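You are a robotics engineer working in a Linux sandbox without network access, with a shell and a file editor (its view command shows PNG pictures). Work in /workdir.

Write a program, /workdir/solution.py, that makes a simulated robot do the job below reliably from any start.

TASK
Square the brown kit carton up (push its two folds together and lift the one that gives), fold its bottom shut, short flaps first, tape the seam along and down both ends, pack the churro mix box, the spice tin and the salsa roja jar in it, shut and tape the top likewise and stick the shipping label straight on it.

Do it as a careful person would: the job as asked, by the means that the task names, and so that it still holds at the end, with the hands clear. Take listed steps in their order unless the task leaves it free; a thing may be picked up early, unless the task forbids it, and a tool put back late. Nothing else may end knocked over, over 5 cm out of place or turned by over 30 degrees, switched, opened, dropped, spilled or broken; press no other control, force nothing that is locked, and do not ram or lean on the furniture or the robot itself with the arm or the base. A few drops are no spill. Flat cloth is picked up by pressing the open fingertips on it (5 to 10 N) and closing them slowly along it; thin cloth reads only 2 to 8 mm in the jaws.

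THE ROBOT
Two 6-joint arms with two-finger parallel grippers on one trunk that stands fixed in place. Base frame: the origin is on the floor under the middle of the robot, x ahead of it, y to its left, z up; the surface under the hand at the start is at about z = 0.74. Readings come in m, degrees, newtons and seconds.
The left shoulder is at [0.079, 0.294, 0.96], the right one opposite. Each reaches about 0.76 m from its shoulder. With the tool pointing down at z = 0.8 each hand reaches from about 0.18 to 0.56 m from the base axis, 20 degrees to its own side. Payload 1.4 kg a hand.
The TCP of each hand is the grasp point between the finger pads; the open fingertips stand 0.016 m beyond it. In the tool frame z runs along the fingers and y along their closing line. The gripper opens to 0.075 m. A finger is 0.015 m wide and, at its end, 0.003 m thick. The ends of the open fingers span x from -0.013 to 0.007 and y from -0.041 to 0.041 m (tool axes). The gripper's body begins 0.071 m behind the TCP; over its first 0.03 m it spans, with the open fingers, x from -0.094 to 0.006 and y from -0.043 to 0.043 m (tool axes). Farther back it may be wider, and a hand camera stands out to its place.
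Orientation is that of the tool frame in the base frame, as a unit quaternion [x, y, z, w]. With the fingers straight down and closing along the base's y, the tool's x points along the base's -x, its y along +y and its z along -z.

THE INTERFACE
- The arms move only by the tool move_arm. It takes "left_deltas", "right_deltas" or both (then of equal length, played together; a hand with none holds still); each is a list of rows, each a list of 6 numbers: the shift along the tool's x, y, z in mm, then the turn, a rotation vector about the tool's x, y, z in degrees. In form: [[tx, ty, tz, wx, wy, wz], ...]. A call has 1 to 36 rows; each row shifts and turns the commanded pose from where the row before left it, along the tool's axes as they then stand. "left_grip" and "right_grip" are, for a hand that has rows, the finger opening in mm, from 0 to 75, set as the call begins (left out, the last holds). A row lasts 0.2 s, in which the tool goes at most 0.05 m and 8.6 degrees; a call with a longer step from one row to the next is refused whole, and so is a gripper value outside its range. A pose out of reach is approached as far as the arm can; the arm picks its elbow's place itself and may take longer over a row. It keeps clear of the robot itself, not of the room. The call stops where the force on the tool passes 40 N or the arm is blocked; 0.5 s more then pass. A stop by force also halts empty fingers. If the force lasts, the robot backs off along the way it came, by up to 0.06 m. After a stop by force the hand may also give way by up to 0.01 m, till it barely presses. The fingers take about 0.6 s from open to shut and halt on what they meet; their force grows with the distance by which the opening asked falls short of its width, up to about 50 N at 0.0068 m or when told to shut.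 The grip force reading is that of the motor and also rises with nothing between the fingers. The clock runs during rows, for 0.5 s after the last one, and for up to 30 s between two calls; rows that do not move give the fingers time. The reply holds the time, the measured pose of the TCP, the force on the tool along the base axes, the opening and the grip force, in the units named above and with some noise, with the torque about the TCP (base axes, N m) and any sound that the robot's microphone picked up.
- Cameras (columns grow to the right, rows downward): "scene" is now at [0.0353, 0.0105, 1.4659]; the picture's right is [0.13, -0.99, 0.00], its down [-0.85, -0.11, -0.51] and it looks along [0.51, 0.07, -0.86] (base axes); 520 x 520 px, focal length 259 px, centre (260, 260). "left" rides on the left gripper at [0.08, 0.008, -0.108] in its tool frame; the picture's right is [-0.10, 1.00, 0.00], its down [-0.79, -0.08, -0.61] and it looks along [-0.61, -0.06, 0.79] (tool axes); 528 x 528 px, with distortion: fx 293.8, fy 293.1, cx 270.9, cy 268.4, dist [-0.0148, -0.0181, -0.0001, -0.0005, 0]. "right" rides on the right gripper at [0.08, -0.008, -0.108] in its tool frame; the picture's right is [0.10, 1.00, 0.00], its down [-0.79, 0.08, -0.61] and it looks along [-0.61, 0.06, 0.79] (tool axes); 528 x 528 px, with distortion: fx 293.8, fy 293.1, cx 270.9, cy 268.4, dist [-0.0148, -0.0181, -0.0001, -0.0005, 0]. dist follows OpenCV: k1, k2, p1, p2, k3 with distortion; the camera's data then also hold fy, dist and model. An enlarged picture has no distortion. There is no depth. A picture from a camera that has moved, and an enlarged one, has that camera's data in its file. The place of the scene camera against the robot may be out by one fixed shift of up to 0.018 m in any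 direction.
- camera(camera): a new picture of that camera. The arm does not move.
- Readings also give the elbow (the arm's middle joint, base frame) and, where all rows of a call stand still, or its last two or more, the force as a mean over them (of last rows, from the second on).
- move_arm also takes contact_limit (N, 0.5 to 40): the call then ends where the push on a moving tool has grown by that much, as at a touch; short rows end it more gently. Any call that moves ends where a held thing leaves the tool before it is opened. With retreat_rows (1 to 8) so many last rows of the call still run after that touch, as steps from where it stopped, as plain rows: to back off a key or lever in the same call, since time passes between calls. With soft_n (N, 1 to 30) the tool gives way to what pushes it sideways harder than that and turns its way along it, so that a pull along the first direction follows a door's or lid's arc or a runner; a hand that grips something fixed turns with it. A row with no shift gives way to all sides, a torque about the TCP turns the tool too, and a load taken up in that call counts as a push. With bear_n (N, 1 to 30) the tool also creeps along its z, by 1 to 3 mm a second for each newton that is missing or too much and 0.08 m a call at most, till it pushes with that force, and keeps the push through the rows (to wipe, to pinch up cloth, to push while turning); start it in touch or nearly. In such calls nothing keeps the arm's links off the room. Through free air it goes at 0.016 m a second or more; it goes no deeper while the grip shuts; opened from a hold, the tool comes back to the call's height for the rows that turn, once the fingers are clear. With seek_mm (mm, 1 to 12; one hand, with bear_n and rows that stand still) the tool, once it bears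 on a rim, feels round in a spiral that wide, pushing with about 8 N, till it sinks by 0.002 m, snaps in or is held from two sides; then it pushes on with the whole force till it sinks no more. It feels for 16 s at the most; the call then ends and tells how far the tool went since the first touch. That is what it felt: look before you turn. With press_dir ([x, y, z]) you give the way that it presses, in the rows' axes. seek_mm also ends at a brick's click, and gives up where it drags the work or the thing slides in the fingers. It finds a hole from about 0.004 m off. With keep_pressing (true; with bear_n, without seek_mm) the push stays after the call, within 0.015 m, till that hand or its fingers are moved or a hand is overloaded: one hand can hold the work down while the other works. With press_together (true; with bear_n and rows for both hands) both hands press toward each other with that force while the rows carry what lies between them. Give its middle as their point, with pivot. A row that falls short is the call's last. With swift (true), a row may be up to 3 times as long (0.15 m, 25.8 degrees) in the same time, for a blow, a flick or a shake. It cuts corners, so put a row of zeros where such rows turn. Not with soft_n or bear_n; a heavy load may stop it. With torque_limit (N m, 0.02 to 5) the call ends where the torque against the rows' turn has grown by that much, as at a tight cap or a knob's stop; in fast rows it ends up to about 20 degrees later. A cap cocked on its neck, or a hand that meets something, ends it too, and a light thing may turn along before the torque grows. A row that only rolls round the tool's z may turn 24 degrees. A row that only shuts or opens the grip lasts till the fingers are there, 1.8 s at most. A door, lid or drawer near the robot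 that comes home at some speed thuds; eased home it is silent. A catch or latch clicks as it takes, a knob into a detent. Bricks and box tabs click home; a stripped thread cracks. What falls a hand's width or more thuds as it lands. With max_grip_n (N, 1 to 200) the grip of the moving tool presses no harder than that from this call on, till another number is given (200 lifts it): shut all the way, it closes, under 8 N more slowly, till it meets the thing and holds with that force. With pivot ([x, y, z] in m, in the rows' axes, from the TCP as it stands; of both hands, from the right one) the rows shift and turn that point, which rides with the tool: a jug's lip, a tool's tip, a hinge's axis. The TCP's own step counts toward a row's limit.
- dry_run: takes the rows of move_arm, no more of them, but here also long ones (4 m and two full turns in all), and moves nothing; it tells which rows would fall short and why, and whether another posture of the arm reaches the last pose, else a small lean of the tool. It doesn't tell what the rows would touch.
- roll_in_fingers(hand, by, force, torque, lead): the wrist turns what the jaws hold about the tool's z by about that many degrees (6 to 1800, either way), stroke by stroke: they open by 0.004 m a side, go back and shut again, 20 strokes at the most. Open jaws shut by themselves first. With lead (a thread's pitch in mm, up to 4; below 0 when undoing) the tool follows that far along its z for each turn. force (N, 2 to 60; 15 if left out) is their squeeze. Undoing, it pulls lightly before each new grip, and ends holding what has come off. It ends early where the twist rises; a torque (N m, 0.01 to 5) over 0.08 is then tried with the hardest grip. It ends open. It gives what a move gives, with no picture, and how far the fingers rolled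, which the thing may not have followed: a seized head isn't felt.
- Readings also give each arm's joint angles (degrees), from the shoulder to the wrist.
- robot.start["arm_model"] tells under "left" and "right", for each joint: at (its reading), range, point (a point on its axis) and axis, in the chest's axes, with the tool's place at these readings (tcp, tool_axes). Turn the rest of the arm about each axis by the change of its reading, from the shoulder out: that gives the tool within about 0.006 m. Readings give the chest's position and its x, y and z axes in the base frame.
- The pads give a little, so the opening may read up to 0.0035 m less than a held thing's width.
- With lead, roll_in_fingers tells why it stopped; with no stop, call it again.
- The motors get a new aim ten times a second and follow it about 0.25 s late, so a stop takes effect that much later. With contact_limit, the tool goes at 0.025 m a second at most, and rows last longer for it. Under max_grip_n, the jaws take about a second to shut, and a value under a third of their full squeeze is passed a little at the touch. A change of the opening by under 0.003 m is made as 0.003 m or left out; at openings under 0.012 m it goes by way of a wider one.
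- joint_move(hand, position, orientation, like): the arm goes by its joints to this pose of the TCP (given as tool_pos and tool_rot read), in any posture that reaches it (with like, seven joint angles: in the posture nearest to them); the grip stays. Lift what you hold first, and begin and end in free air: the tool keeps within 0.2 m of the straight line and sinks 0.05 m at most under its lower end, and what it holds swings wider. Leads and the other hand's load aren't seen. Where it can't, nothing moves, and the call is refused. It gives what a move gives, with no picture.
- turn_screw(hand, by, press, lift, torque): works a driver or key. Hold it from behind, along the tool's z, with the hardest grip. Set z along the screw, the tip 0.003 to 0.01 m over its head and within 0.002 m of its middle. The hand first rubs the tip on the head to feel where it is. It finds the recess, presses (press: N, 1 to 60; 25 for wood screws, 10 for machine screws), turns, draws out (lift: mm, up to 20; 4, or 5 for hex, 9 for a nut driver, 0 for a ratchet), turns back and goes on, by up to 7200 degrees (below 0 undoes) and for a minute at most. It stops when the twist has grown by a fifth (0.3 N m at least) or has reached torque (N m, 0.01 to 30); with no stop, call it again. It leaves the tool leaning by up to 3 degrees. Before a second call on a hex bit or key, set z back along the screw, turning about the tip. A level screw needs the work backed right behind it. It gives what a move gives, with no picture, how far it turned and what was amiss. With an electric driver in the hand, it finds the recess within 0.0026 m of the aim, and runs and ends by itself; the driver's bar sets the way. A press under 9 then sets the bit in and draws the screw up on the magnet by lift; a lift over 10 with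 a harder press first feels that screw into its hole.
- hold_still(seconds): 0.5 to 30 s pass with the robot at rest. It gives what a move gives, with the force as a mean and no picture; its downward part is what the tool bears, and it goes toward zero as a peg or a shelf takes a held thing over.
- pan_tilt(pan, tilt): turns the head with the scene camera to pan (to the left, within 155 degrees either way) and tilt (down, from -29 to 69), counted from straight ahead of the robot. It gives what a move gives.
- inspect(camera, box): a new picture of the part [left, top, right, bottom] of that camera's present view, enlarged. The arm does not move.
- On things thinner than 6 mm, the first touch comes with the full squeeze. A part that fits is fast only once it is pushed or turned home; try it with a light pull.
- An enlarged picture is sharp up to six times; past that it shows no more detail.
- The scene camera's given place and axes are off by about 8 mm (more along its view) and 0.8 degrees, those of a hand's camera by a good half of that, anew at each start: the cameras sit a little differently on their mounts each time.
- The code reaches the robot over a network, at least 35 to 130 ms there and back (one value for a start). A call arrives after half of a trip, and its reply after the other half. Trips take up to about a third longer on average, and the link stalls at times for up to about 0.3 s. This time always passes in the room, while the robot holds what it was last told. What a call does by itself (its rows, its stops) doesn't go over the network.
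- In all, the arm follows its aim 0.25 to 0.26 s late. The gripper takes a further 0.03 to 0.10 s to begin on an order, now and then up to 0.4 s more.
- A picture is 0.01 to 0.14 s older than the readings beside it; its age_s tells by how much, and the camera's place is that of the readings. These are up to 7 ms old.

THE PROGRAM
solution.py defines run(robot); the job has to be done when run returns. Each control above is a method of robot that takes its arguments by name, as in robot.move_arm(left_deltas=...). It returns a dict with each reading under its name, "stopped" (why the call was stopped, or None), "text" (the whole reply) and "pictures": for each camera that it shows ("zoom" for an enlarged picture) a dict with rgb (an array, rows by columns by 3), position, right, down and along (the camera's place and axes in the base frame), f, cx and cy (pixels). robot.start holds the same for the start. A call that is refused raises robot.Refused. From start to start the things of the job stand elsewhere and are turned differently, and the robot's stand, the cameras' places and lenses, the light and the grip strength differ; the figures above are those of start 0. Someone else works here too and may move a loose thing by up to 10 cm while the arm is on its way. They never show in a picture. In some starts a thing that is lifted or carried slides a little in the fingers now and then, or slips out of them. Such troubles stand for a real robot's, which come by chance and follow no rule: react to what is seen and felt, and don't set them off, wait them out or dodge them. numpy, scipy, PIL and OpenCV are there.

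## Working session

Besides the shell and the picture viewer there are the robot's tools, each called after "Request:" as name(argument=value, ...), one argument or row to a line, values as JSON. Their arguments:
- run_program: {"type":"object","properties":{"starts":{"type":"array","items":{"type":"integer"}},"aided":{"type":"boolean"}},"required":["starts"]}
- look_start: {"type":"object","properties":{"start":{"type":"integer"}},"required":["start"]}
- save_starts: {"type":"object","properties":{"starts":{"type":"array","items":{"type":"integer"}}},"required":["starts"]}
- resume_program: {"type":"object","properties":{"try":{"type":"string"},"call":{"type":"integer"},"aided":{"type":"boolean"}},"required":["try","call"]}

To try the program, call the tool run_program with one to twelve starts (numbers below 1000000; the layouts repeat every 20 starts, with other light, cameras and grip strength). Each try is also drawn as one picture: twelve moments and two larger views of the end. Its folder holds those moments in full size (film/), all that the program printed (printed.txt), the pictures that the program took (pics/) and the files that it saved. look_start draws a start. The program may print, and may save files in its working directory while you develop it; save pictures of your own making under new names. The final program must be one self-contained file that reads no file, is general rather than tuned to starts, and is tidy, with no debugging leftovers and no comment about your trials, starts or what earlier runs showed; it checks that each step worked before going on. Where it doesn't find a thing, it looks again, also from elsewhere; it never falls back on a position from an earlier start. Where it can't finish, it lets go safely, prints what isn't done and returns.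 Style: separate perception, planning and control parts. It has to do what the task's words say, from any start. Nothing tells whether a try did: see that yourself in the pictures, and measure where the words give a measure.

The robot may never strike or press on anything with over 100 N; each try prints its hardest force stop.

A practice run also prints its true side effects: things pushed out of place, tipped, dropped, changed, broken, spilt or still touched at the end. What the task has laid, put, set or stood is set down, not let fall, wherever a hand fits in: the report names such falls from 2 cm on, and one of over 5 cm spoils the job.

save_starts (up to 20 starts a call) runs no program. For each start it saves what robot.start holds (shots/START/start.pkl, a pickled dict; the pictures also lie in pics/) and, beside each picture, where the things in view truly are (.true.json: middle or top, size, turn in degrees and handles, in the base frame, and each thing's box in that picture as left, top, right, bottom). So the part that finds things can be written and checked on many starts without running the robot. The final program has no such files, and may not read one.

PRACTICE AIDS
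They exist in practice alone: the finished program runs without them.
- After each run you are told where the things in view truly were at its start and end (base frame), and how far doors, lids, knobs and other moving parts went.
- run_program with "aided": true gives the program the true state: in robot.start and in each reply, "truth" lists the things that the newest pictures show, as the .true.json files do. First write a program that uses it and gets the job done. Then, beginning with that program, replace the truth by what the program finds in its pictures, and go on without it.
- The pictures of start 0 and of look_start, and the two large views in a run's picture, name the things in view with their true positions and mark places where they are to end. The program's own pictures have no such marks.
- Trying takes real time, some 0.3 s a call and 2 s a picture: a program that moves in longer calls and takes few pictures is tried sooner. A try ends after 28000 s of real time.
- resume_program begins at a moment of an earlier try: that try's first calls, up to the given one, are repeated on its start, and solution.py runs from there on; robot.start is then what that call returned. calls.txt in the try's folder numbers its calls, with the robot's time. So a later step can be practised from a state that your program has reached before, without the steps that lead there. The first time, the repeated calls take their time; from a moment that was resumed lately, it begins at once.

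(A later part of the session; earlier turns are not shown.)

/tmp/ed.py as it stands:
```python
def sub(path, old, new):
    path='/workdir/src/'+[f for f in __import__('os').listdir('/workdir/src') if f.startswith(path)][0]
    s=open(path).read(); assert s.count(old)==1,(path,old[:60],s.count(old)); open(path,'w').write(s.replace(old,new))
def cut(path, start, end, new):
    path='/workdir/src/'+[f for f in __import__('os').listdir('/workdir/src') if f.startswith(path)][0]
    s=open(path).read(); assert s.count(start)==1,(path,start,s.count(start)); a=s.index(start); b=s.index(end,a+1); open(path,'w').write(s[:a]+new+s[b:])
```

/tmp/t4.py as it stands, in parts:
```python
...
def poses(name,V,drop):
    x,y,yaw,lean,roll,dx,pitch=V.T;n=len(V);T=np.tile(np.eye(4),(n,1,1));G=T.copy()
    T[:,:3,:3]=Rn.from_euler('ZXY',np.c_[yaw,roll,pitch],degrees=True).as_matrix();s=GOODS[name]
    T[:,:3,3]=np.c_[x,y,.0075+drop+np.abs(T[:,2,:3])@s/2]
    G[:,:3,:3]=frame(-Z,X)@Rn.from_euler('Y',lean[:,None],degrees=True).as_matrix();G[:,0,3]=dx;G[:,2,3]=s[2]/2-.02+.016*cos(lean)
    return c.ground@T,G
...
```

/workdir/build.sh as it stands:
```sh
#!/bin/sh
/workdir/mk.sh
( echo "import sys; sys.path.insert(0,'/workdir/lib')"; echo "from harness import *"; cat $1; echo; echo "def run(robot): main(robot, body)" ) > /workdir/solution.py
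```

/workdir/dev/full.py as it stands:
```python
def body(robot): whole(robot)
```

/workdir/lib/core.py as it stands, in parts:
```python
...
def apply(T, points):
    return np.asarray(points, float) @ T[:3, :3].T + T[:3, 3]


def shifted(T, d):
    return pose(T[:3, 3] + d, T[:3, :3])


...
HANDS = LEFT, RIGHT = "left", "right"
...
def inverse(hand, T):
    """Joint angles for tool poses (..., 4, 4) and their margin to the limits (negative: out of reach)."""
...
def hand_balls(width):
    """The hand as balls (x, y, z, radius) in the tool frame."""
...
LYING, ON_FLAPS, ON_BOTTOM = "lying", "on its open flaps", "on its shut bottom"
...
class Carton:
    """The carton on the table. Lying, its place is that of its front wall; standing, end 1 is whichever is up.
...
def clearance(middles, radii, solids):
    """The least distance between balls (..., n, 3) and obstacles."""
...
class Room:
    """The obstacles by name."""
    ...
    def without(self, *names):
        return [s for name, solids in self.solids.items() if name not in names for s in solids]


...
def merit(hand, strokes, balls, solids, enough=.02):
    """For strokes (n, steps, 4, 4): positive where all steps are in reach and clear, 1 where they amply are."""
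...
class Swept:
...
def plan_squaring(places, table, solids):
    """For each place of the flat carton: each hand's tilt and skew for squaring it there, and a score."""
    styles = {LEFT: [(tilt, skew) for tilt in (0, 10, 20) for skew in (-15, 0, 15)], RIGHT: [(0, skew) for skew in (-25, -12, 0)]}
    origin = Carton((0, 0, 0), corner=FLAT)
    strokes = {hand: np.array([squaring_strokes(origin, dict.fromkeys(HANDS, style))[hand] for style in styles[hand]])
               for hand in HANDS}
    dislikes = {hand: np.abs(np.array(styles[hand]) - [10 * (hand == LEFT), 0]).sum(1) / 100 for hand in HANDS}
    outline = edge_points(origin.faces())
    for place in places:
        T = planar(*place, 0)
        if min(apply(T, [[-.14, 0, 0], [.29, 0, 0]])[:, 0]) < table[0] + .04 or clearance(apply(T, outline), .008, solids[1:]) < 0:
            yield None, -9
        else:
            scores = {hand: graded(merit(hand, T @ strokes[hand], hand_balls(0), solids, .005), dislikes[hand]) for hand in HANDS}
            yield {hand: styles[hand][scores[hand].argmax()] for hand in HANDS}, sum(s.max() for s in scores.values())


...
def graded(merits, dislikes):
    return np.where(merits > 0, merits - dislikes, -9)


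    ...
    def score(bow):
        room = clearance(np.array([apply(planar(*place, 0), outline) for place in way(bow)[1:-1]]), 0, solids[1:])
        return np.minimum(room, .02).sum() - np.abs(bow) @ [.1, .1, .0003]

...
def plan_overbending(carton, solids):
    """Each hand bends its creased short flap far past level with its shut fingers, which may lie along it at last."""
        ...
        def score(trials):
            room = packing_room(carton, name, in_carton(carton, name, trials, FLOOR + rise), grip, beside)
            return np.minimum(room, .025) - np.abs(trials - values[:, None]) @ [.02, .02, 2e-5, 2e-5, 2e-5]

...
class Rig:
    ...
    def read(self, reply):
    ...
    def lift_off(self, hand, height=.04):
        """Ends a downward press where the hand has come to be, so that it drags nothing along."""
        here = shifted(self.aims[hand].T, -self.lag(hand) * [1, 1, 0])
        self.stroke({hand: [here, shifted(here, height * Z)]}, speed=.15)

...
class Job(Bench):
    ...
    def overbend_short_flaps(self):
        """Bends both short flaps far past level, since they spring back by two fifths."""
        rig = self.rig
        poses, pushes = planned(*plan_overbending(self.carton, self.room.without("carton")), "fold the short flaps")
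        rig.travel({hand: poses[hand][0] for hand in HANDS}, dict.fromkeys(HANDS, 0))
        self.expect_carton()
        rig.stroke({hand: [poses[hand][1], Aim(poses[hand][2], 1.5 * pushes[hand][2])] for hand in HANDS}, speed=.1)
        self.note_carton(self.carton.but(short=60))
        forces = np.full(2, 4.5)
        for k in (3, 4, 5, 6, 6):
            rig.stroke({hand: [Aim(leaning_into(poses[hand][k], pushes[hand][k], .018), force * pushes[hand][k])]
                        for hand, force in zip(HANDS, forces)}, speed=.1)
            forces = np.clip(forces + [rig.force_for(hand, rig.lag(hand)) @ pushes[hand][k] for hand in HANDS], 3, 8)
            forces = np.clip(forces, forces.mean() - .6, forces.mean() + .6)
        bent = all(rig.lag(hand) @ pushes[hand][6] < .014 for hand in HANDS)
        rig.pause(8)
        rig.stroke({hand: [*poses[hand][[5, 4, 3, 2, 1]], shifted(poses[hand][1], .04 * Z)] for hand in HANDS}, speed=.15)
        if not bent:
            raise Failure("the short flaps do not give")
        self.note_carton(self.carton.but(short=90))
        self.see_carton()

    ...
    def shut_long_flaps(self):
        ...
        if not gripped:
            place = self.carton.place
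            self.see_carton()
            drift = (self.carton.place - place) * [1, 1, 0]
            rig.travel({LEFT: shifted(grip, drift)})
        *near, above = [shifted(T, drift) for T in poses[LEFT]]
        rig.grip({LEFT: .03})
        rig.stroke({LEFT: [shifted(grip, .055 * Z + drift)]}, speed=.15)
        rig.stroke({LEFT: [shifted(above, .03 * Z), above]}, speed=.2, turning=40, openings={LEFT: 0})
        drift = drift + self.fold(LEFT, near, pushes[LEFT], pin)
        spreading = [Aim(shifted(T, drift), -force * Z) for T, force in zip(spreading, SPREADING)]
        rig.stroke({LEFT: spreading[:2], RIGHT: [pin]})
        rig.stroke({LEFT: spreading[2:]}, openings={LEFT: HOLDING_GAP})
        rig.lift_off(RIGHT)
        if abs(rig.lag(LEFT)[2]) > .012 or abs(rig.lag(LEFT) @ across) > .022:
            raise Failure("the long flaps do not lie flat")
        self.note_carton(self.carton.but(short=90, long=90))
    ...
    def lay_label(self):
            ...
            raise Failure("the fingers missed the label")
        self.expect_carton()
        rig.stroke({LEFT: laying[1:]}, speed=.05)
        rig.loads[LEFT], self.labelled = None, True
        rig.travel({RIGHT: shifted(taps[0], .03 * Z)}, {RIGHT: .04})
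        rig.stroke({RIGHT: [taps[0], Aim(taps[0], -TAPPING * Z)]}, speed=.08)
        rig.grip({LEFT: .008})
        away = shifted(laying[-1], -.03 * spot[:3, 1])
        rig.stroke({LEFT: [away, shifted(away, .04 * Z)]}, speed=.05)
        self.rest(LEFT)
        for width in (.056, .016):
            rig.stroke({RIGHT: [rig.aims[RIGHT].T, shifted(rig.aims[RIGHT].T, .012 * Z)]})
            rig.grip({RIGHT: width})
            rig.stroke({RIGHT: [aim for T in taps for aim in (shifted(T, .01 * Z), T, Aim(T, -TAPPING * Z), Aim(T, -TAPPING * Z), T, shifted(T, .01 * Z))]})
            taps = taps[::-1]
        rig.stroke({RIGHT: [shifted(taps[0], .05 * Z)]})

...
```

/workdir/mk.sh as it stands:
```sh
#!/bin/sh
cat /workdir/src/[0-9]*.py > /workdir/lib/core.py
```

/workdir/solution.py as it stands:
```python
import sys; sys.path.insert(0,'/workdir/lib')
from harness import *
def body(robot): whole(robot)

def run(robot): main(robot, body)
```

```bash
cd /workdir; cat src/70_bench.py src/52_handling.py
```

```text
# ======================================================================================
# Control: keeping track of the things on the table, and carrying them
# ======================================================================================

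SURE, LIKELY = .4, .3  # the least fits at which a thing counts as seen
NEAR, FAR = (.02, .02, 8), (.12, .12, 30)


def planned(plan, score, what):
    if score <= -9:
        raise Failure(f"no way to {what}")
    return plan


class Bench:
    def __init__(self, robot):
        self.room = Room()
        self.rig = Rig(robot, self.room)
        self.table = None
        self.carton = None
        self.poses, self.homes = {}, {}
        self.packed = {}  # poses in the carton
        self.lost = set()

    def rest(self, *hands):
        goals = {hand: rest_pose(hand) for hand in hands if gap(self.rig.tool(hand), rest_pose(hand))[0] > .04}
        if goals:
            self.rig.travel(goals)

    def idle_hands(self):
        return [hand for hand in HANDS if self.rig.idle(hand)]

    def overview(self):
        return [self.rig.view("scene", CORNERS * [.3, .24, .04] + [.5, y, TABLE + .04]) for y in (.25, -.17, -.6)]

    def survey(self):
        """Finds all things and calibrates the arms and cameras on them."""
        rig, room = self.rig, self.room
        room.solids["unknown"] = UNKNOWN
        rig.face_table()
        rig.travel({hand: rest_pose(hand) for hand in HANDS}, dict.fromkeys(HANDS, OPEN))
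        views = self.overview()
        self.table, (carton, fit) = find_table(views), find_flat_carton(views)
        if fit < .15:
            raise Failure("the flat carton is not to be seen")
        carton = carton.place
        found = {name: find_thing(views, name, whereabouts(name, carton, self.table)) for name in SHAPES}
        looks = [look_poses(hand, apply(planar(*carton, TABLE), [.075 - .11 * SIDE[hand], 0, 0]), room.without(), 5)
                 for hand in HANDS]
        for poses in zip(*looks):
            rig.travel(dict(zip(HANDS, poses)))
            views += [rig.view(hand) for hand in HANDS]
        calibration, carton, places, share = calibrate(views, carton, {n: p for n, (p, q) in found.items() if q > SURE})
        if share < .6:
            raise Failure("the cameras do not agree on the things' places")
        rig.recalibrate(calibration)
        self.table = find_table(views[:3])
        room.solids[LEAFLET] = leaflet_solids(find_leaflet(views[:3], carton)[0])
        self.note_carton(Carton(carton, corner=FLAT))
        self.poses = {}
        for name, place in places.items():
            self.confirm(name, views, resting(name, *place))
        for name in sorted(set(SHAPES) - set(self.poses)):
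            self.find(name, whereabouts(name, carton, self.table), views)
        room.solids["feeder"] = [solid(self.poses[LABEL], FEEDER_SIZE, FEEDER_MIDDLE)]
        del room.solids["unknown"]

    def note(self, name, T):
        self.poses[name], self.room.solids[name] = T, thing_solids(name, T)
        self.lost.discard(name)

    def note_carton(self, carton):
        self.carton, self.room.solids["carton"] = carton, sheets(carton.faces())

    def look_from(self, hand, target):
        rig = self.rig
        rig.travel({hand: look_poses(hand, target, self.room.without(), 1, rig.body(OTHER[hand]))[0]}, {hand: OPEN})
        return rig.view(hand)

    def sight_carton(self, *guesses, hand=None):
        """The best fit of the carton in a new view, near the guesses or else far around them; the first is favoured."""
        middle = self.carton.T[:3, 3]
        views = [self.look_from(hand, middle) if hand else self.rig.view("scene", middle + CORNERS * [.2, .25, .1])]
        fits = [fit_carton(views, guess, NEAR) for guess in guesses]
        if max(fit for _, fit in fits) < .5:
            fits += [fit_carton(views, guess, FAR) for guess in guesses]
        carton, fit = fits[np.argmax([fit + .04 * (k % len(guesses) == 0) for k, (_, fit) in enumerate(fits)])]
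        skews = (-7, 7) if fit < .5 and carton.loose and carton.corner > 70 else ()
        return max([(carton, fit)] + [fit_carton(views, carton.but(corner=carton.corner + skew), NEAR) for skew in skews],
                   key=lambda found: found[1])

    def see_carton(self, *other_guesses):
        """Measures the carton; if need be with the idle hands out of the way, and then with their cameras."""
        found = self.sight_carton(self.carton, *other_guesses)
        for hand in [None] * bool(self.idle_hands()) + self.idle_hands()[::-1]:
            if found[1] < SURE:
                self.rest(*set(self.idle_hands()) - {hand})
                found = max(found, self.sight_carton(self.carton, *other_guesses, hand=hand), key=lambda found: found[1])
        if found[1] > LIKELY:
            self.note_carton(found[0])
        return found[1] > LIKELY

    def expect_carton(self):
        """Makes sure that the carton has stayed in its place while the hands came to it."""
        carton, fit = self.sight_carton(self.carton)
        if fit > SURE and carton.off(self.carton.place) > .016:
            self.note_carton(carton)
            raise Failure("the carton is not where it was")

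    def confirm(self, name, views, T):
        """Whether the views show the thing about at this pose; if so, its true pose is noted."""
        place, fit = fit_thing(views, name, place_of(T), (.012, .012, 8))
        if fit > SURE:
            self.note(name, resting(name, *place))
        return fit > SURE

    def find(self, name, where=None, views=()):
        """Looks for a thing with the scene camera, then with the idle hands from above."""
        where = where or on_table(self.table)
        others = [apply(T, ROLL * (other == GUN)) for other, T in self.poses.items()
                  if other != name and other in self.room.solids]

        def allowed(x, y):
            return np.all([where(x, y)] + [np.hypot(x - p[0], y - p[1]) > .035 for p in others], 0)

        if not views:
            self.rest(*self.idle_hands())
        views = list(views) or self.overview()
        lookouts = [(hand, np.array([self.table[0] + depth, SIDE[hand] * y, TABLE]))
                    for hand in sorted(self.idle_hands(), reverse=name == GUN)
                    for depth, y in ((.15, .15), (.25, .05), (.15, .35 if hand == LEFT else .5))]
        for hand, target in [(None, None)] + lookouts:
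            if hand:
                self.rest(*set(self.idle_hands()) - {hand})
                views.append(self.look_from(hand, target))
            place, fit = max((find_thing(some, name, allowed) for some in (views, views[-1:])), key=lambda found: found[1])
            if fit > SURE:
                return self.note(name, resting(name, *place))
        raise Failure(f"the {name} is not to be seen")

    def take(self, hand, name, grasp):
        """Picks a thing up; false, after a new look for it, if it is not where it was or is missed."""
        rig, believed = self.rig, self.poses[name]
        rig.travel({hand: backed(believed @ grasp, APPROACH)}, {hand: OPEN})
        if not self.confirm(name, [rig.view(hand)], believed):
            self.find(name)
            moved = place_of(self.poses[name]) - place_of(believed)
            moved[2] = wrap(moved[2], {GUN: 360, JAR: 1}.get(name, 180))
            if np.linalg.norm(moved[:2]) > .015 or abs(moved[2]) > 10:
                return False
            self.note(name, resting(name, *(place_of(believed) + moved)))
            rig.travel({hand: backed(self.poses[name] @ grasp, APPROACH)}, {hand: OPEN})
        at = self.poses[name] @ grasp
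        rig.stroke({hand: [backed(at, .045), at]}, wait=.2)
        if gap(rig.tool(hand), at)[0] < .012:
            rig.grip({hand: 0}, max_grip_n=SQUEEZES[name])
            if abs(rig.widths[hand] - gripped_width(name)) < .006:
                del self.room.solids[name]
                self.homes.setdefault(name, self.poses[name])
                rig.loads[hand] = Load(name, inv(rig.tool(hand)) @ self.poses[name], WEIGHTS[name], ROLL * (name == GUN))
                rig.stroke({hand: [shifted(at, (.05 if name == GUN else .02) * Z)]})
                return True
        rig.grip({hand: OPEN}, max_grip_n=200)
        rig.stroke({hand: [backed(at, APPROACH)]})
        self.find(name)
        return False

    def put(self, hand, goal):
        """Sets what the hand holds down at the goal and backs away."""
        rig, load = self.rig, self.rig.loads[hand]
        at = goal @ inv(load.T)
        rig.travel({hand: shifted(at, (.04 if load.name == GUN else .02) * Z)})
        rig.stroke({hand: [shifted(at, -.002 * Z)]}, speed=.08)
        if not rig.holds(hand):
            raise Failure(f"the {load.name} has slipped out of the fingers")
        rig.loads[hand] = None
        rig.stroke({hand: [at]})
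        rig.grip({hand: OPEN}, max_grip_n=200)
        self.note(load.name, resting(load.name, *place_of(rig.tool(hand) @ load.T)))
        rig.stroke({hand: [backed(at, APPROACH)]}, speed=.2)
        if not self.confirm(load.name, [rig.view(hand)], self.poses[load.name]):
            self.find(load.name)

    def carry(self, name, choose, hands=HANDS):
        """Carries a thing to the best of the goals; choose() gives these and their costs."""
        for _ in range(3):
            hand, grasp, goal = plan_transfer(name, self.poses[name], *choose(), self.room.without(name), hands)
            self.rest(*set(self.idle_hands()) - {hand})
            if self.take(hand, name, grasp):
                return self.put(hand, goal)
        raise Failure(f"the {name} could not be picked up")

    def back_off(self):
        """Draws the hands back from whatever they touch, each the way that gains it most room."""
        rig, solids = self.rig, self.room.without()
        for hand in HANDS:
            if rig.loads[hand] and not rig.holds(hand):
                self.lost.add(rig.loads[hand].name)
                rig.loads[hand] = None
            if not rig.loads[hand] and rig.openings[hand] < rig.widths[hand] - .0015:
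                rig.grip({hand: min(rig.widths[hand] + .015, OPEN)}, max_grip_n=200)
        rig.relax()
        for hand in 4 * sorted(HANDS, key=lambda hand: bool(rig.loads[hand])):
            T = rig.tool(hand)
            ways = unit([Z, -T[:3, 2], Z - T[:3, 2], Z - T[:3, 2] + SIDE[hand] * Y - X, Z + SIDE[hand] * Y, Z + X])
            q, margin = inverse(hand, np.array([T] + [shifted(T, .04 * way) for way in ways]))
            body = arm_balls(hand, q, rig.balls(hand))
            rooms = np.minimum([clearance(*body, solids), apart(body, rig.body(OTHER[hand])) - .01], .04)
            gains = np.where(margin > 0, rooms.min(0) + rooms.sum(0), -1)
            if rooms[:, 0].min() < .025 and gains[1:].max() > -1:
                rig.stroke({hand: [shifted(T, .04 * ways[gains[1:].argmax()])]}, speed=.08, heedless=True)

    def let_go(self):
        """Frees the hands, sets down what they hold and takes them to their rests."""
        self.back_off()
        self.rest(*self.idle_hands())
        for hand in HANDS:
            load = self.rig.loads[hand]
            if load and load.name != LABEL:
                self.put(hand, self.poses[load.name])
        self.rest(*HANDS)


# ======================================================================================
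# Planning: looking, picking and placing
# ======================================================================================

EYE, SIGHT = np.array([.08, 0, -.108]), unit([-.27, 0, 1])  # the hand camera and its freest line of sight
APPROACH = .07
WEIGHTS = {BOX: 1.4, TIN: .7, JAR: 1.4, GUN: 4.5, LABEL: 0}
SQUEEZES = {BOX: 12, TIN: 12, JAR: 15, GUN: 200}


def look_poses(hand, target, solids, count, other=None):
    """Poses on the hand's own side, clear of the other arm, from which it sees the target, with the wrist set most differently."""
    random = np.random.default_rng(0)
    sights = unit(random.normal(0, .5, (1200, 3)) * [1, 1, 0] - Z)
    poses = np.array([placed(frame(sight, heading(random.uniform(0, 360))) @ frame(SIGHT, X).T, EYE,
                             target - random.uniform(.32, .45) * sight) for sight in sights])
    poses = poses[SIDE[hand] * (poses[:, 1, 3] - target[1]) > 0]
    poses = poses[merit(hand, poses[:, None], hand_balls(OPEN), solids, .04) > .9]
    if other and len(poses):
        poses = poses[apart(arm_balls(hand, inverse(hand, poses)[0], hand_balls(OPEN)), other) > .05]
    if len(poses) < count:
        raise Failure(f"the {hand} hand finds no place to look from")
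    wrists = inverse(hand, poses)[0][:, 3:] * [1, 1, .6]
    chosen = [np.linalg.norm(wrists - wrists.mean(0), axis=1).argmin()]
    while len(chosen) < count:
        chosen.append(np.linalg.norm(wrists[:, None] - wrists[chosen], axis=-1).min(1).argmax())
    return poses[sorted(chosen, key=lambda k: wrists[k, 2])]


def gun_grasp(side, lean, roll=0):
    """A grasp on the gun's handle; side 1 has the hand's camera toward the roller."""
    return pose([.04, 0, -.004], rot(X, roll) @ rot(Y, -lean) @ frame(-Z, side * X))


def grasps(name):
    """Tool poses on a thing, in its frame, and how much each is disliked."""
    if name == GUN:
        choices = [(gun_grasp(side, lean, roll), abs(lean) / 150 + abs(roll) / 25)
                   for side in (-1, 1) for lean in range(-20, 61, 10) for roll in (0, -8, 8, -16, 16)]
    else:
        height = .023 - GOODS[name][2] / 2
        choices = [(pose(height * Z, frame(-Z, heading(yaw)) @ rot(X, roll) @ rot(Y, lean)), abs(lean) / 150 + abs(roll) / 25)
                   for yaw in range(0, 360, 20 if name == JAR else 180) for roll in ((0,) if name == JAR else (-10, 0, 10))
                   for lean in (-45, -30, -15, 0, 12, 24)]
    return np.array([grasp for grasp, _ in choices]), np.array([dislike for _, dislike in choices])


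def handling(hand, poses, grips, solids):
    """The merit (poses, grips) of taking or leaving a thing at each pose with each grasp."""
    at = (poses[:, None] @ grips).reshape(-1, 4, 4)
    strokes = np.stack([at, at @ pose(-APPROACH * Z), pose(.04 * Z) @ at], 1)
    return merit(hand, strokes, hand_balls(OPEN), solids, .012).reshape(len(poses), len(grips))


def plan_transfer(name, start, goals, costs, solids, hands=HANDS):
    """The best hand, grasp and goal for carrying a thing from start to one of the goals."""
    grips, dislikes = grasps(name)
    picks = {hand: handling(hand, start[None], grips, solids)[0] for hand in hands}
    order, best, plan = np.argsort(costs)[:500], -np.inf, None
    for first, hand in itertools.product(range(0, len(order), 25), hands):
        some = order[first:first + 25]
        usable = np.flatnonzero((picks[hand] > 0) & (picks[hand] - dislikes - costs[some[0]] > best))
        if len(usable):
            merits = np.minimum(handling(hand, goals[some], grips[usable], solids), picks[hand][usable])
            scores = np.where(merits > 0, merits - dislikes[usable] - costs[some, None], -np.inf)
            goal, grip = np.unravel_index(scores.argmax(), scores.shape)
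            if scores.max() > best:
                best, plan = scores.max(), (hand, grips[usable[grip]], goals[some[goal]])
    if plan is None:
        raise Failure(f"no way to carry the {name}")
    return plan


def balls_at(name, poses):
    balls = thing_balls(name, np.eye(4))
    return balls[:, :3] @ np.swapaxes(poses[..., :3, :3], -1, -2) + poses[..., None, :3, 3], balls[:, 3]


def free_places(name, near, table, solids, swept, reach=.4):
    """Poses on the table at which a thing is clear of the obstacles and of all that will pass."""
    front, left, right = table
    step, yaws = {GUN: (.04, range(0, 360, 15)), JAR: (.015, [0])}.get(name, (.02, range(0, 360, 30)))
    poses = np.array([resting(name, x, y, yaw) for x in np.arange(front + .04, .68, step) for y in np.arange(left - .04, right, -step)
                      if np.hypot(x - near[0], y - near[1]) < reach for yaw in yaws])
    middles, radii = balls_at(name, poses)
    keep = ((middles[..., :2] - radii[:, None] > [front + .01, right + .01]) & (middles[..., 1:2] + radii[:, None] < left - .01)).all((1, 2))
    keep[keep] = swept.distance(middles[keep], radii) > .012
    keep[keep] = clearance(middles[keep], radii, solids) > .015
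    return poses[keep]


class Swept:
    """What will pass over the table: the arms on their strokes (hand, poses, opening), and the carton."""

    def __init__(self, strokes=(), cartons=()):
        self.strokes, self.cartons = list(strokes), list(cartons)

    def __add__(self, other):
        return Swept(self.strokes + other.strokes, self.cartons + other.cartons)

    @staticmethod
    def cells(points):
        return np.round((points[..., :2] - GRID[0, 0, :2]) / GRID_STEP).astype(int)

    def arms(self, wider=0.):
        return [arm_balls(hand, inverse(hand, np.array(poses))[0], hand_balls(width + wider)) for hand, poses, width in self.strokes]

    def distance(self, middles, radii):
        """How far a thing of these balls (..., n, 3) lies from all that passes lower than its top."""
        top, free = (middles[..., 2] + radii).max(initial=TABLE) + .01, np.ones(GRID.shape[:2], np.uint8)
        for passing, sizes in self.arms(.03):
            sections = sizes ** 2 - np.maximum(passing[..., 2] - top, 0) ** 2
            for (i, j), section in zip(self.cells(passing[sections > 0]), sections[sections > 0]):
                cv2.circle(free, (int(j), int(i)), int(np.sqrt(section) / GRID_STEP + .5), 0, -1)
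        for carton in self.cartons:
            cv2.fillConvexPoly(free, cv2.convexHull(self.cells(carton.faces().reshape(-1, 3))[:, ::-1].astype(np.int32)), 0)
        cells = np.clip(self.cells(middles), 0, np.array(free.shape) - 1)
        return (cv2.distanceTransform(free, cv2.DIST_L2, 5)[cells[..., 0], cells[..., 1]] * GRID_STEP - radii).min(-1)

    def room(self, name, poses):
        """The distance of a thing at each of these poses (..., 4, 4)."""
        return self.distance(*balls_at(name, poses))

    def hits(self, name, T):
        return (Swept(cartons=self.cartons).room(name, T) < .004
                or any(clearance(*balls, thing_solids(name, T)).min() < .003 for balls in self.arms()))
```

```bash
cd /workdir; cat > /tmp/e1.py <<'EOF'
exec(open('/tmp/ed.py').read())
sub('54','''        if min(apply(T, [[-.14, 0, 0], [.29, 0, 0]])[:, 0]) < table[0] + .04 or clearance(apply(T, outline), .008, solids[1:]) < 0:
            yield None, -9
        else:
            scores = {hand: graded(merit(hand, T @ strokes[hand], hand_balls(0), solids, .005), dislikes[hand]) for hand in HANDS}
            yield {hand: styles[hand][scores[hand].argmax()] for hand in HANDS}, sum(s.max() for s in scores.values())''',
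'''        room = clearance(apply(T, outline), 0, solids[1:])
        if min(apply(T, [[-.14, 0, 0], [.29, 0, 0]])[:, 0]) < table[0] + .04 or room < .001:
            yield None, -9
        else:
            scores = {hand: graded(merit(hand, T @ strokes[hand], hand_balls(0), solids, .005), dislikes[hand]) for hand in HANDS}
            yield ({hand: styles[hand][scores[hand].argmax()] for hand in HANDS},
                   sum(score.max() for score in scores.values()) - 40 * max(.016 - room, 0))''')
EOF
python /tmp/e1.py && ./mk.sh && cat dd && time N=6 ./dd 8 6
```

```text
#!/bin/sh
# dry runs, two at a time; prints failures and totals
cd /workdir; ./build.sh ${SCRIPT:-dev/full.py}
printf '%s\n' "$@" | xargs -P2 -I{} sh -c 'timeout 400 python dry.py {} > /tmp/d{}.txt 2>&1'
for s in "$@"; do grep -E "${PAT:-^==|FAIL|Error|core.py|False \[|found}" /tmp/d$s.txt | cut -c1-170 | head -${N:-12}; done
== 8
[124 215s] FAIL stroke/along/command/reaching a pose is out of the left arm's reach
[434 671s]  confirm label False [589 -50 -89] None
== time 721 cpu 80 pics 83 beyond []
== 6
[399 624s]  confirm label False [676 80 -95] None
== time 677 cpu 73 pics 79 beyond [(209, 'left', -12), (215, 'left', -12), (216, 'left', -8), (216, 'left', -1)]
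real	1m22.479s
user	2m34.561s
sys	0m2.299s
```

```bash
cd /workdir; grep -n -B25 -A6 "FAIL" /tmp/d8.txt | cut -c1-220; echo; grep -n -E "^\[(19|20|21)[0-9] " /tmp/d6.txt | cut -c1-200
```

```text
5-[21 17s]  confirm tape  True [371 -627 0] None
6-[21 17s]  confirm label True [589 -49 -89] None
7-[21 17s] DONE 0 finding the things
8-[24 54s]  confirm spice True [480 71 -79] None
9-[33 62s]  confirm spice True [478 205 -91] None
10-[35 66s]  confirm salsa True [320 -52 -85] None
11-[44 76s]  confirm salsa True [316 226 10] None
12-[46 79s]  confirm churr True [458 -71 -163] None
13-[55 91s]  confirm churr True [580 224 179] None
14-[58 96s]  see slide_flat/expect_carton 0.47 lying [507 -249 -91] c2 [0 0 0 0] err False c0 [- - - -]
15-[61 104s]  see square_up/slide_flat 0.72 lying [399 -199 -102] c2 [0 0 0 0] err False c0 [- - - -]
16-[64 108s]  see break_open/expect_carton 0.72 lying [399 -199 -102] c2 [0 0 0 0] err False c0 [- - - -]
17-[72 128s]  see square_up/square 0.75 lying [402 -185 -102] c90 [0 0 0 0] err False c0 [- - - -]
18-[72 128s] DONE 1 squaring the carton
19-[76 144s]  see lead/expect_carton 0.83 lying [401 -185 -102] c89 [0 0 0 0] err False c0 [- - - -]
20-[82 153s]  see roll_up/lead 0.57 on its op [369 -160 -75] c89 [0 0 0 0] err False c0 [- - - -]
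21-[82 153s] DONE 2 standing it bottom up
22-[85 158s]  confirm tape  True [375 -629 0] None
23-[94 167s]  confirm tape  True [341 -694 30] None
24-[97 172s]  see crease/expect_carton 0.56 on its op [368 -159 -76] c89 [0 0 0 0] err False c0 [- - - -]
25-[104 183s]  see fold_short_flaps/crease 0.69 on its op [368 -160 -76] c89 [27 0 0 0] err False c0 [- - - -]
26-[106 186s]  see crease/expect_carton 0.67 on its op [367 -159 -76] c88 [27 0 0 0] err False c0 [- - - -]
27-[113 196s]  see fold_short_flaps/crease 0.68 on its op [367 -159 -76] c88 [27 27 0 0] err False c0 [- - - -]
28-[116 201s]  see overbend_short_flaps/expect_carton 0.63 on its op [366 -159 -76] c88 [27 27 0 0] err False c0 [- - - -]
29-dry_run at 202 ['overbend_short_flaps', 'stroke']
30:[124 215s] FAIL stroke/along/command/reaching a pose is out of the left arm's reach
31-[135 228s]  see whole/recover 0.69 on its op [367 -160 -77] c87 [60 60 0 0] err False c0 [- - - -]
32-[138 232s]  see overbend_short_flaps/expect_carton 0.65 on its op [366 -160 -77] c87 [60 60 0 0] err False c0 [- - - -]
33-[147 249s]  see fold_short_flaps/overbend_short_flaps 0.68 on its op [366 -160 -77] c87 [90 90 0 0] err False c0 [- - - -]
34-[151 255s]  see lead/expect_carton 0.63 on its op [365 -160 -77] c87 [90 90 0 0] err False c0 [- - - -]
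35-[157 262s]  see shift/lead 0.94 on its op [444 -140 -88] c87 [90 90 0 0] err False c0 [- - - -]
36-[160 266s]  see shut_long_flaps/expect_carton 0.95 on its op [443 -141 -89] c87 [90 90 0 0] err False c0 [- - - -]

52:[192 301s] bear [145 2] -0 RIP at [-126 -0 -8] true  F [6 0 -0] e [1 -1 0]
53:[193 302s] bear [185 2 6] -0 RIP at [-126 0 -48] true  F [7 0 -0] e [1 -1 0]
54:[204 326s]  confirm tape  True [523 -512 61] None
55:[205 326s]  see whole/seal 0.79 on its op [445 -139 -88] c89 [90 90 90 90] err False c0 [- - - -]
56:[205 326s] DONE 3 shutting and taping its bottom
57:[208 332s]  see turn/expect_carton 0.79 on its op [445 -139 -89] c88 [90 90 90 90] err False c0 [- - - -]
58:[212 339s]  see turn_over/turn 0.79 lying [459 -140 -88] c90 [90 90 90 90] err False c0 [- - - -]
59:[215 350s]  see lead/expect_carton 0.69 lying [460 -141 -88] c90 [90 90 90 90] err False c0 [- - - -]
```

```bash
cd /workdir; cat src/10_arm.py src/50_room.py
```

```text
# ======================================================================================
# The arms: kinematics and shape
# ======================================================================================

HANDS = LEFT, RIGHT = "left", "right"
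SIDE = {LEFT: 1, RIGHT: -1}
OTHER = {LEFT: RIGHT, RIGHT: LEFT}
LIMITS = np.array([[-148, 173], [-88, 118], [2, 175], [-88, 88], [2, 178], [-118, 118.]])
STIFFNESS = np.array([80, 80, 80, 10, 10, 10.])  # of the joints, N m / rad
UPPER_ARM, FOREARM, FOREARM_RISE, WRIST, HAND, HAND_OFFSET = .264, .245, .06, .074, .1663, .044
OPEN = .075


def chain(hand, q):
    """Tool pose, joint places and joint axes for joint angles of shape (..., 6)."""
    s = SIDE[hand]
    q1, q2, q3, q4, q5, q6 = np.moveaxis(np.radians(q), -1, 0)[..., None]
    out = np.cos(q1) * X - s * np.sin(q1) * Y
    across = np.cos(q1) * Y + s * np.sin(q1) * X
    base = np.array([.06, .3 * s, .96]) + 0 * out
    shoulder = base + .02 * out
    elbow = shoulder + UPPER_ARM * (np.sin(q2) * out + np.cos(q2) * Z)
    c, d = np.sin(q2 + q3), -np.cos(q2 + q3)
    cuff = elbow + FOREARM * (c * out - d * Z) + FOREARM_RISE * (d * out + c * Z)
    c, d = np.sin(q2 + q3 + q4), -np.cos(q2 + q3 + q4)
    ahead, under = c * out - d * Z, -d * out - c * Z
    wrist = cuff + WRIST * ahead
    z = ahead * np.sin(q5) - s * across * np.cos(q5)
    x = under * np.cos(q6) - s * np.cross(z, under) * np.sin(q6)
    T = np.zeros(out.shape[:-1] + (4, 4))
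    T[..., :3, :] = np.stack([x, np.cross(z, x), z, wrist + HAND * z + HAND_OFFSET * x], -1)
    T[..., 3, 3] = 1
    places = np.stack([base, shoulder, elbow, cuff, wrist, wrist], -2)
    axes = np.stack([-s * Z + 0 * out, across, across, across, -s * under, -s * z], -2)
    return T, places, axes


def forward(hand, q):
    return chain(hand, q)[0]


def inverse(hand, T):
    """Joint angles for tool poses (..., 4, 4) and their margin to the limits (negative: out of reach)."""
    s = SIDE[hand]
    T = np.asarray(T)
    x, z = T[..., :3, 0], T[..., :3, 2]
    w = T[..., :3, 3] - HAND * z - HAND_OFFSET * x - [.06, .3 * s, .96]
    out = unit(w * [1, 1, 0])
    across = np.cross(Z, out)
    pitch = np.arctan2(-z[..., 2], (z * out).sum(-1))
    pitch = np.where(pitch < -1.75, pitch + 2 * np.pi, pitch)
    r = (w * out).sum(-1) - .02 - WRIST * np.cos(pitch)
    h = w[..., 2] + WRIST * np.sin(pitch)
    a, b, d = UPPER_ARM, np.hypot(FOREARM, FOREARM_RISE), np.hypot(r, h)
    bend = np.arccos(np.clip((d * d - a * a - b * b) / (2 * a * b), -1, 1))
    q2 = np.arctan2(r, h) - np.arctan2(b * np.sin(bend), a + b * np.cos(bend))
    q3 = bend + np.arctan2(FOREARM_RISE, FOREARM)
    under = -np.sin(pitch)[..., None] * out - np.cos(pitch)[..., None] * Z
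    q = np.degrees(np.stack([
        -s * np.arctan2(out[..., 1], out[..., 0]), q2, q3, pitch - q2 - q3 + np.pi / 2,
        np.pi / 2 + s * np.arcsin(np.clip((z * across).sum(-1), -1, 1)),
        -s * np.arctan2((x * np.cross(z, under)).sum(-1), (x * under).sum(-1))], -1))
    margin = np.minimum(q - LIMITS[:, 0], LIMITS[:, 1] - q).min(-1)
    return q, np.minimum(margin, np.degrees(bend) - 12 - 1000 * np.maximum(d - a - b, 0))


def reaching(hand, T):
    """The joint angles for a pose that is in reach or nearly so."""
    q = np.clip(inverse(hand, T)[0], *LIMITS.T)
    if (np.array(gap(forward(hand, q), T)) > [.025, 12]).any():
        raise Failure(f"a pose is out of the {hand} arm's reach")
    return q


def jacobian(hand, q, local):
    """How a point of the tool moves with the joints (..., 3, 6), per radian."""
    T, places, axes = chain(hand, q)
    return np.swapaxes(np.cross(axes, apply_all(T, local)[..., None, :] - places), -1, -2)


def give(hand, q, local, force):
    """The angles by which the soft joints yield when a point of the tool exerts a force."""
    return np.degrees((jacobian(hand, q, local) * np.asarray(force)[..., None]).sum(-2) / STIFFNESS)


def straining(hand, q, local, force):
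    """The give for as much of a force as the arm can exert without counting as blocked, and that share of the force."""
    yielding = give(hand, q, local, force)
    A, B = forward(hand, q), forward(hand, q + yielding)
    distance = np.linalg.norm(A[..., :3, 3] - B[..., :3, 3], axis=-1)
    angle = np.degrees(np.arccos(np.clip(((A * B)[..., :3, :3].sum((-1, -2)) - 1) / 2, -1, 1)))
    excess = np.max([distance / .135, angle / 24, (distance - .0027 * np.linalg.norm(force, axis=-1)) / .07], 0)
    share = 1 / np.maximum(excess, 1)
    return share[..., None] * yielding, share


def compliance(hand, q, local):
    """How far a point of the tool gives way to a force (3 x 3, m / N)."""
    J = jacobian(hand, q, local)
    return J / STIFFNESS @ J.T


def fingertip(width=0., finger=0):
    """The end of one finger (1 or -1), or the middle between both (0), in the tool frame."""
    return np.array([-.002, finger * (width / 2 + .0015), .016])


def finger_edges(width):
    """Points along the edges of both fingers, in the tool frame."""
    return np.array([(x, f * (width / 2 + y), .016 - back) for back in np.arange(0, .066, .002) for f in (-1, 1)
                     for x in (.005, -.008 - 1.3 * back) for y in (0, .003 + .3 * back)])


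def hand_balls(width):
    """The hand as balls (x, y, z, radius) in the tool frame."""
    slices = [(.013, .003, (.002, -.005)), (.002, .005, (0, -.01, -.021)),
              (-.012, .007, (-.002, -.014, -.026, -.037)), (-.028, .0105, (-.005, -.022, -.039, -.055)),
              (-.048, .015, (-.01, -.033, -.056, -.079))]
    balls = [(x, f * (width / 2 + r - .001), z, r) for z, r, xs in slices for x in xs for f in (-1, 1)]
    balls += [(x, y, -.085, .021) for x in (-.075, -.044, -.013) for y in (-.024, .024)]
    balls += [(x, 0, -.064, .016) for x in (-.078, -.044, -.01)] + [(-.044, 0, z, .035) for z in (-.12, -.145, -.17)]
    return np.array(balls + [(.08, 0, -.115, .019)] + [(x, 0, -.12, .011) for x in (.01, .031, .052)])


def arm_balls(hand, q, tool_balls):
    """Middles (..., n, 3) and radii (n) of the balls of an arm and of what rides on its tool."""
    T, places, axes = chain(hand, q)
    riding = np.einsum("...ij,nj->...ni", T[..., :3, :3], tool_balls[:, :3]) + T[..., None, :3, 3]
    links = [(1, t) for t in (0, .25, .5, .75)] + [(2, t) for t in (0, .2, .4, .6, .8)] + [(3, 0), (3, .5)]
    fixed = np.stack([places[..., k, :] * (1 - t) + places[..., k + 1, :] * t for k, t in links], -2)
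    motor = np.stack([places[..., 4, :] + SIDE[hand] * out * axes[..., 4, :] for out in (.04, .072)], -2)
    return np.concatenate([riding, fixed, motor], -2), np.r_[tool_balls[:, 3], [.05] * 9, .042, .04, .038, .038]


# ======================================================================================
# Planning: clearance and routes
# ======================================================================================

NO_BALLS = np.zeros((0, 4))
PLATFORM = [(pose([.145, 0, .873]), np.array([.005, .43, .02])), (pose([.045, 0, .873]), np.array([.105, .2, .02]))]  # under the shoulders
PEDESTAL = PLATFORM + [(pose([0, 0, .9]), np.array([.06, .06, .6])), (pose([.03, .01, 1.5]), np.array([.09, .12, .09]))]


class Aim:
    """A tool pose, with the force that a point of the tool is to exert there."""

    def __init__(self, T, force=(0, 0, 0), at=fingertip()):
        self.T, self.force, self.at = T, np.array(force, float), at

    def toward(self, other, t):
        return Aim(between(self.T, other.T, t), self.force * (1 - t) + other.force * t, other.at)


def solid(T, size, middle=(0, 0, 0)):
    """An obstacle: a pose and half sizes."""
    return T @ pose(middle), np.asarray(size) / 2


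def sheets(faces):
    """Obstacles for boards with these faces."""
    solids = []
    for a, b, c, d in faces:
        axes = frame(np.cross(b - a, d - a), b - a)
        solids.append(solid(pose((a + c) / 2, axes), [np.linalg.norm(b - a), np.linalg.norm(d - a), BOARD]))
    return solids


UNKNOWN = [solid(pose([.7, -.1, TABLE]), [1.1, 2.2, .16]), solid(pose([.9, -.2, TABLE]), [.5, 1., .62])]


def leaflet_solids(place):
    foot = planar(*place, TABLE) @ pose([0, 0, 0], rot(X, -LEAFLET_LEAN))
    return [solid(foot, [LEAFLET_SIZE[0], .06, LEAFLET_SIZE[1]], [0, .03, LEAFLET_SIZE[1] / 2])]


def thing_solids(name, T):
    if name == GUN:
        return [solid(T, [.12, .022, .034]), solid(T, [.1, .1, .058], ROLL), solid(T, [.075, .06, .058], [.21, -.02, 0]),
                solid(T, [.07, .05, .01], [.06, .02, -.024])]
    if name == LABEL:
        return [solid(T, LABEL_SIZE + [0, 0, .004])]
    return [solid(T, GOODS[name])]


def thing_balls(name, T):
    """A thing as balls, in the frame in which it has the pose T."""
    if name == GUN:
        balls = [(x, 0, 0, .017) for x in (-.045, -.015, .015, .045)]
        balls += [(*(ROLL + .03 * heading(a)), .028) for a in range(0, 360, 45)]
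        balls += [(*(p + z * Z), .012) for p in (ROLLER, (.215, -.01, 0), (.195, -.02, 0)) for z in (-.017, 0, .017)]
    else:
        size = LABEL_SIZE + .004 if name == LABEL else GOODS[name]
        radius = size.min() / 2
        balls = [(*((size / 2 - radius) * [x, y, 0]), radius) for x in (-1, 0, 1) for y in (-1, 0, 1)]
    balls = np.array(balls)
    return np.c_[apply(T, balls[:, :3]), balls[:, 3]]


def clearance(middles, radii, solids):
    """The least distance between balls (..., n, 3) and obstacles."""
    least = np.full(middles.shape[:-2], 1.)
    for T, half in solids:
        over = np.abs((middles - T[:3, 3]) @ T[:3, :3]) - half
        distance = np.sqrt((np.maximum(over, 0) ** 2).sum(-1)) + np.minimum(over.max(-1), 0)
        least = np.minimum(least, (distance - radii).min(-1))
    return least


def apart(first, second):
    """The least distance between two sets of balls."""
    (a, a_radii), (b, b_radii) = first, second
    square = (a * a).sum(-1)[..., :, None] + (b * b).sum(-1)[..., None, :] - 2 * a @ np.swapaxes(b, -1, -2)
    return (np.sqrt(np.maximum(square, 0)) - a_radii[:, None] - b_radii).min((-1, -2))


class Room:
    """The obstacles by name."""

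    def __init__(self):
        self.solids = {"table": [solid(pose([.7, -.1, TABLE - .058]), [1.1, 2.2, .1])], "robot": PEDESTAL}

    def without(self, *names):
        return [s for name, solids in self.solids.items() if name not in names for s in solids]


def ease(hand, poses, balls, solids):
    """For tool poses (..., 4, 4): the joints' margin and the clearance of the arm."""
    q, margin = inverse(hand, poses)
    clear = np.full(margin.shape, -1.)
    if (margin > 0).any():
        clear[margin > 0] = clearance(*arm_balls(hand, q[margin > 0], balls), solids)
    return margin, clear


def merit(hand, strokes, balls, solids, enough=.02):
    """For strokes (n, steps, 4, 4): positive where all steps are in reach and clear, 1 where they amply are."""
    strokes = np.asarray(strokes)
    result = np.minimum((inverse(hand, strokes)[1].min(-1) - 3) / 12, 1)
    for part in np.array_split(np.flatnonzero(result > 0), 1 + len(result) * strokes.shape[1] // 2000):
        if len(part):
            result[part] = np.minimum(result[part], ease(hand, strokes[part], balls, solids)[1].min(-1) / enough)
    return result


def joint_line(hand, a, b, step=.02):
    """Joint angles from a to b, so close that no part of the arm jumps farther than the step."""
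    travel = np.radians(np.abs(b - a)) @ [.5, .5, .4, .28, .22, .14]
    return np.linspace(a, b, 2 + int(travel / step))


def find_route(hand, start, goal, balls, solids, other, known=(), ample=.025):
    """Joint waypoints from start to goal that keep clear of the obstacles and of the other arm's balls; known ones are tried too."""
    def room(q):
        own = arm_balls(hand, q, balls)
        return np.minimum(clearance(*own, solids), apart(own, other) - .01)

    ends = np.array([start, goal])
    end_room, end_tools = room(ends), forward(hand, ends)

    def passable(q):
        away = np.linalg.norm(forward(hand, q)[:, None, :3, 3] - end_tools[:, :3, 3], axis=-1)
        return room(q) >= np.minimum((end_room - .003 + .15 * away).min(1), ample)

    if passable(joint_line(hand, start, goal)).all():
        return [start, goal]
    random = np.random.default_rng(0)
    near = [shifted(backed(T, back), up * Z) for T in end_tools for back in (0, .05, .1) for up in (0, .05, .11, .2)]
    q, margin = inverse(hand, np.array(near))
    nodes = np.vstack([ends, q[margin > 1], rest_angles(hand), *known])
    blocked = set()
    for count in (30, 80, 150):
        mixes = start + (goal - start) * random.uniform(-.1, 1.1, (count, 6)) + random.normal(0, 1, (count, 6)) * [15, 20, 20, 25, 20, 20]
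        mixes = np.clip(mixes, LIMITS[:, 0] + 3, LIMITS[:, 1] - 3)
        mixes = mixes[np.abs(inverse(hand, forward(hand, mixes))[0] - mixes).max(1) < .1]
        nodes = np.vstack([nodes, mixes[passable(mixes)]])
        cost = np.linalg.norm((nodes[:, None] - nodes) * [1.5, 1.5, 1.2, .8, .7, .5], axis=-1) + 15
        queue, done = [(cost[0, 1], 0., [0])], set()
        for _ in range(400):
            if not queue:
                break
            _, length, path = heapq.heappop(queue)
            last, leg = path[-1], tuple(path[-2:])
            if last in done or leg in blocked:
                continue
            if len(leg) == 2 and not passable(joint_line(hand, *nodes[list(leg)])).all():
                blocked.add(leg)
                continue
            if last == 1:
                return list(nodes[path])
            done.add(last)
            for k in set(range(len(nodes))) - done:
                heapq.heappush(queue, (length + cost[last, k] + cost[k, 1] * (k != 1), length + cost[last, k], path + [k]))
    if ample > .02:
        return find_route(hand, start, goal, balls, solids, other, known, .012)
    raise Failure(f"no clear way for the {hand} arm")


def rest_pose(hand):
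    """Where a hand waits, out of the way and of the cameras' sight."""
    out = heading(55 * SIDE[hand])
    return pose([.06, .3 * SIDE[hand], 1.03] + .27 * out, frame(-Z + .15 * out, -out))


def rest_angles(hand):
    return inverse(hand, rest_pose(hand))[0]
```

```bash
cd /workdir; cat > /tmp/q1.py <<'EOF'
import sys; sys.path.insert(0,'lib')
from core import *
np.set_printoptions(precision=1,suppress=True,linewidth=160)
room=Room()
c=Carton((.366,-.159,-76),ON_FLAPS,short=27)
(poses,pushes),score=plan_overbending(c,room.without())
print(score)
for h in HANDS:
    P=np.array([*poses[h],shifted(poses[h][1],.04*Z)])
    q,m=inverse(h,P); print(h); print(np.c_[q,m])
EOF
python /tmp/q1.py
```

```text
0.07429211540081937
left
[[ 47.6  31.5  63.2  74.7  84.3  42.1  13.3]
 [ 49.9  42.1  46.8  80.3  84.7  44.4   7.7]
 [ 51.   48.2  40.6  80.2  85.   45.5   7.8]
 [ 51.4  48.5  46.   74.6  85.   45.8  13.4]
 [ 51.4  47.6  51.9  69.6  85.   45.8  18.4]
 [ 51.2  46.5  58.   64.6  85.   45.7  23.4]
 [ 50.5  43.5  67.6  58.1  84.9  45.   29.9]
 [ 49.9  54.5  13.8 101.   84.7  44.4 -13. ]]
right
[[ -0.1  19.5  80.3  83.1  78.4 -34.4   4.9]
 [  6.   17.4  84.1  80.2  78.1 -28.2   7.8]
 [  9.6  16.7  89.5  74.7  78.  -24.5  13.3]
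 [ 10.7  17.   94.9  68.8  78.  -23.3  19.2]
 [ 10.7  17.7  98.3  64.7  78.  -23.3  23.3]
 [ 10.2  18.8 101.1  61.   78.  -23.9  27. ]
 [  8.   20.4 103.4  57.4  78.1 -26.1  30.6]
 [  6.   18.6  73.4  89.7  78.1 -28.2  -1.7]]
```

```bash
cd /workdir; cat > /tmp/e2.py <<'EOF'
exec(open('/tmp/ed.py').read())
sub('10','''def jacobian(hand, q, local):''','''def raised(hand, T, height):
    """The pose lifted by the height, or by as much of it as the arm can."""
    poses = np.array([shifted(T, up * Z) for up in np.linspace(height, 0, 5)])
    return poses[np.minimum(inverse(hand, poses)[1], 0).argmax()]


def jacobian(hand, q, local):''')
sub('80','shifted(poses[hand][1], .04 * Z)','raised(hand, poses[hand][1], .04)')
sub('80','[shifted(above, .03 * Z), above]','[raised(LEFT, above, .03), above]')
sub('80','[away, shifted(away, .04 * Z)]','[away, raised(LEFT, away, .04)]')
sub('80','[shifted(taps[0], .05 * Z)]','[raised(RIGHT, taps[0], .05)]')
sub('60','[here, shifted(here, height * Z)]','[here, raised(hand, here, height)]')
EOF
python /tmp/e2.py && ./mk.sh && N=6 ./dd 8 9 && ./build.sh dev/full.py
```

```text
== 8
[415 643s]  confirm label False [589 -50 -89] None
== time 692 cpu 81 pics 81 beyond []
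== 9
[381 614s]  confirm label False [623 49 -93] None
== time 651 cpu 76 pics 73 beyond []
```

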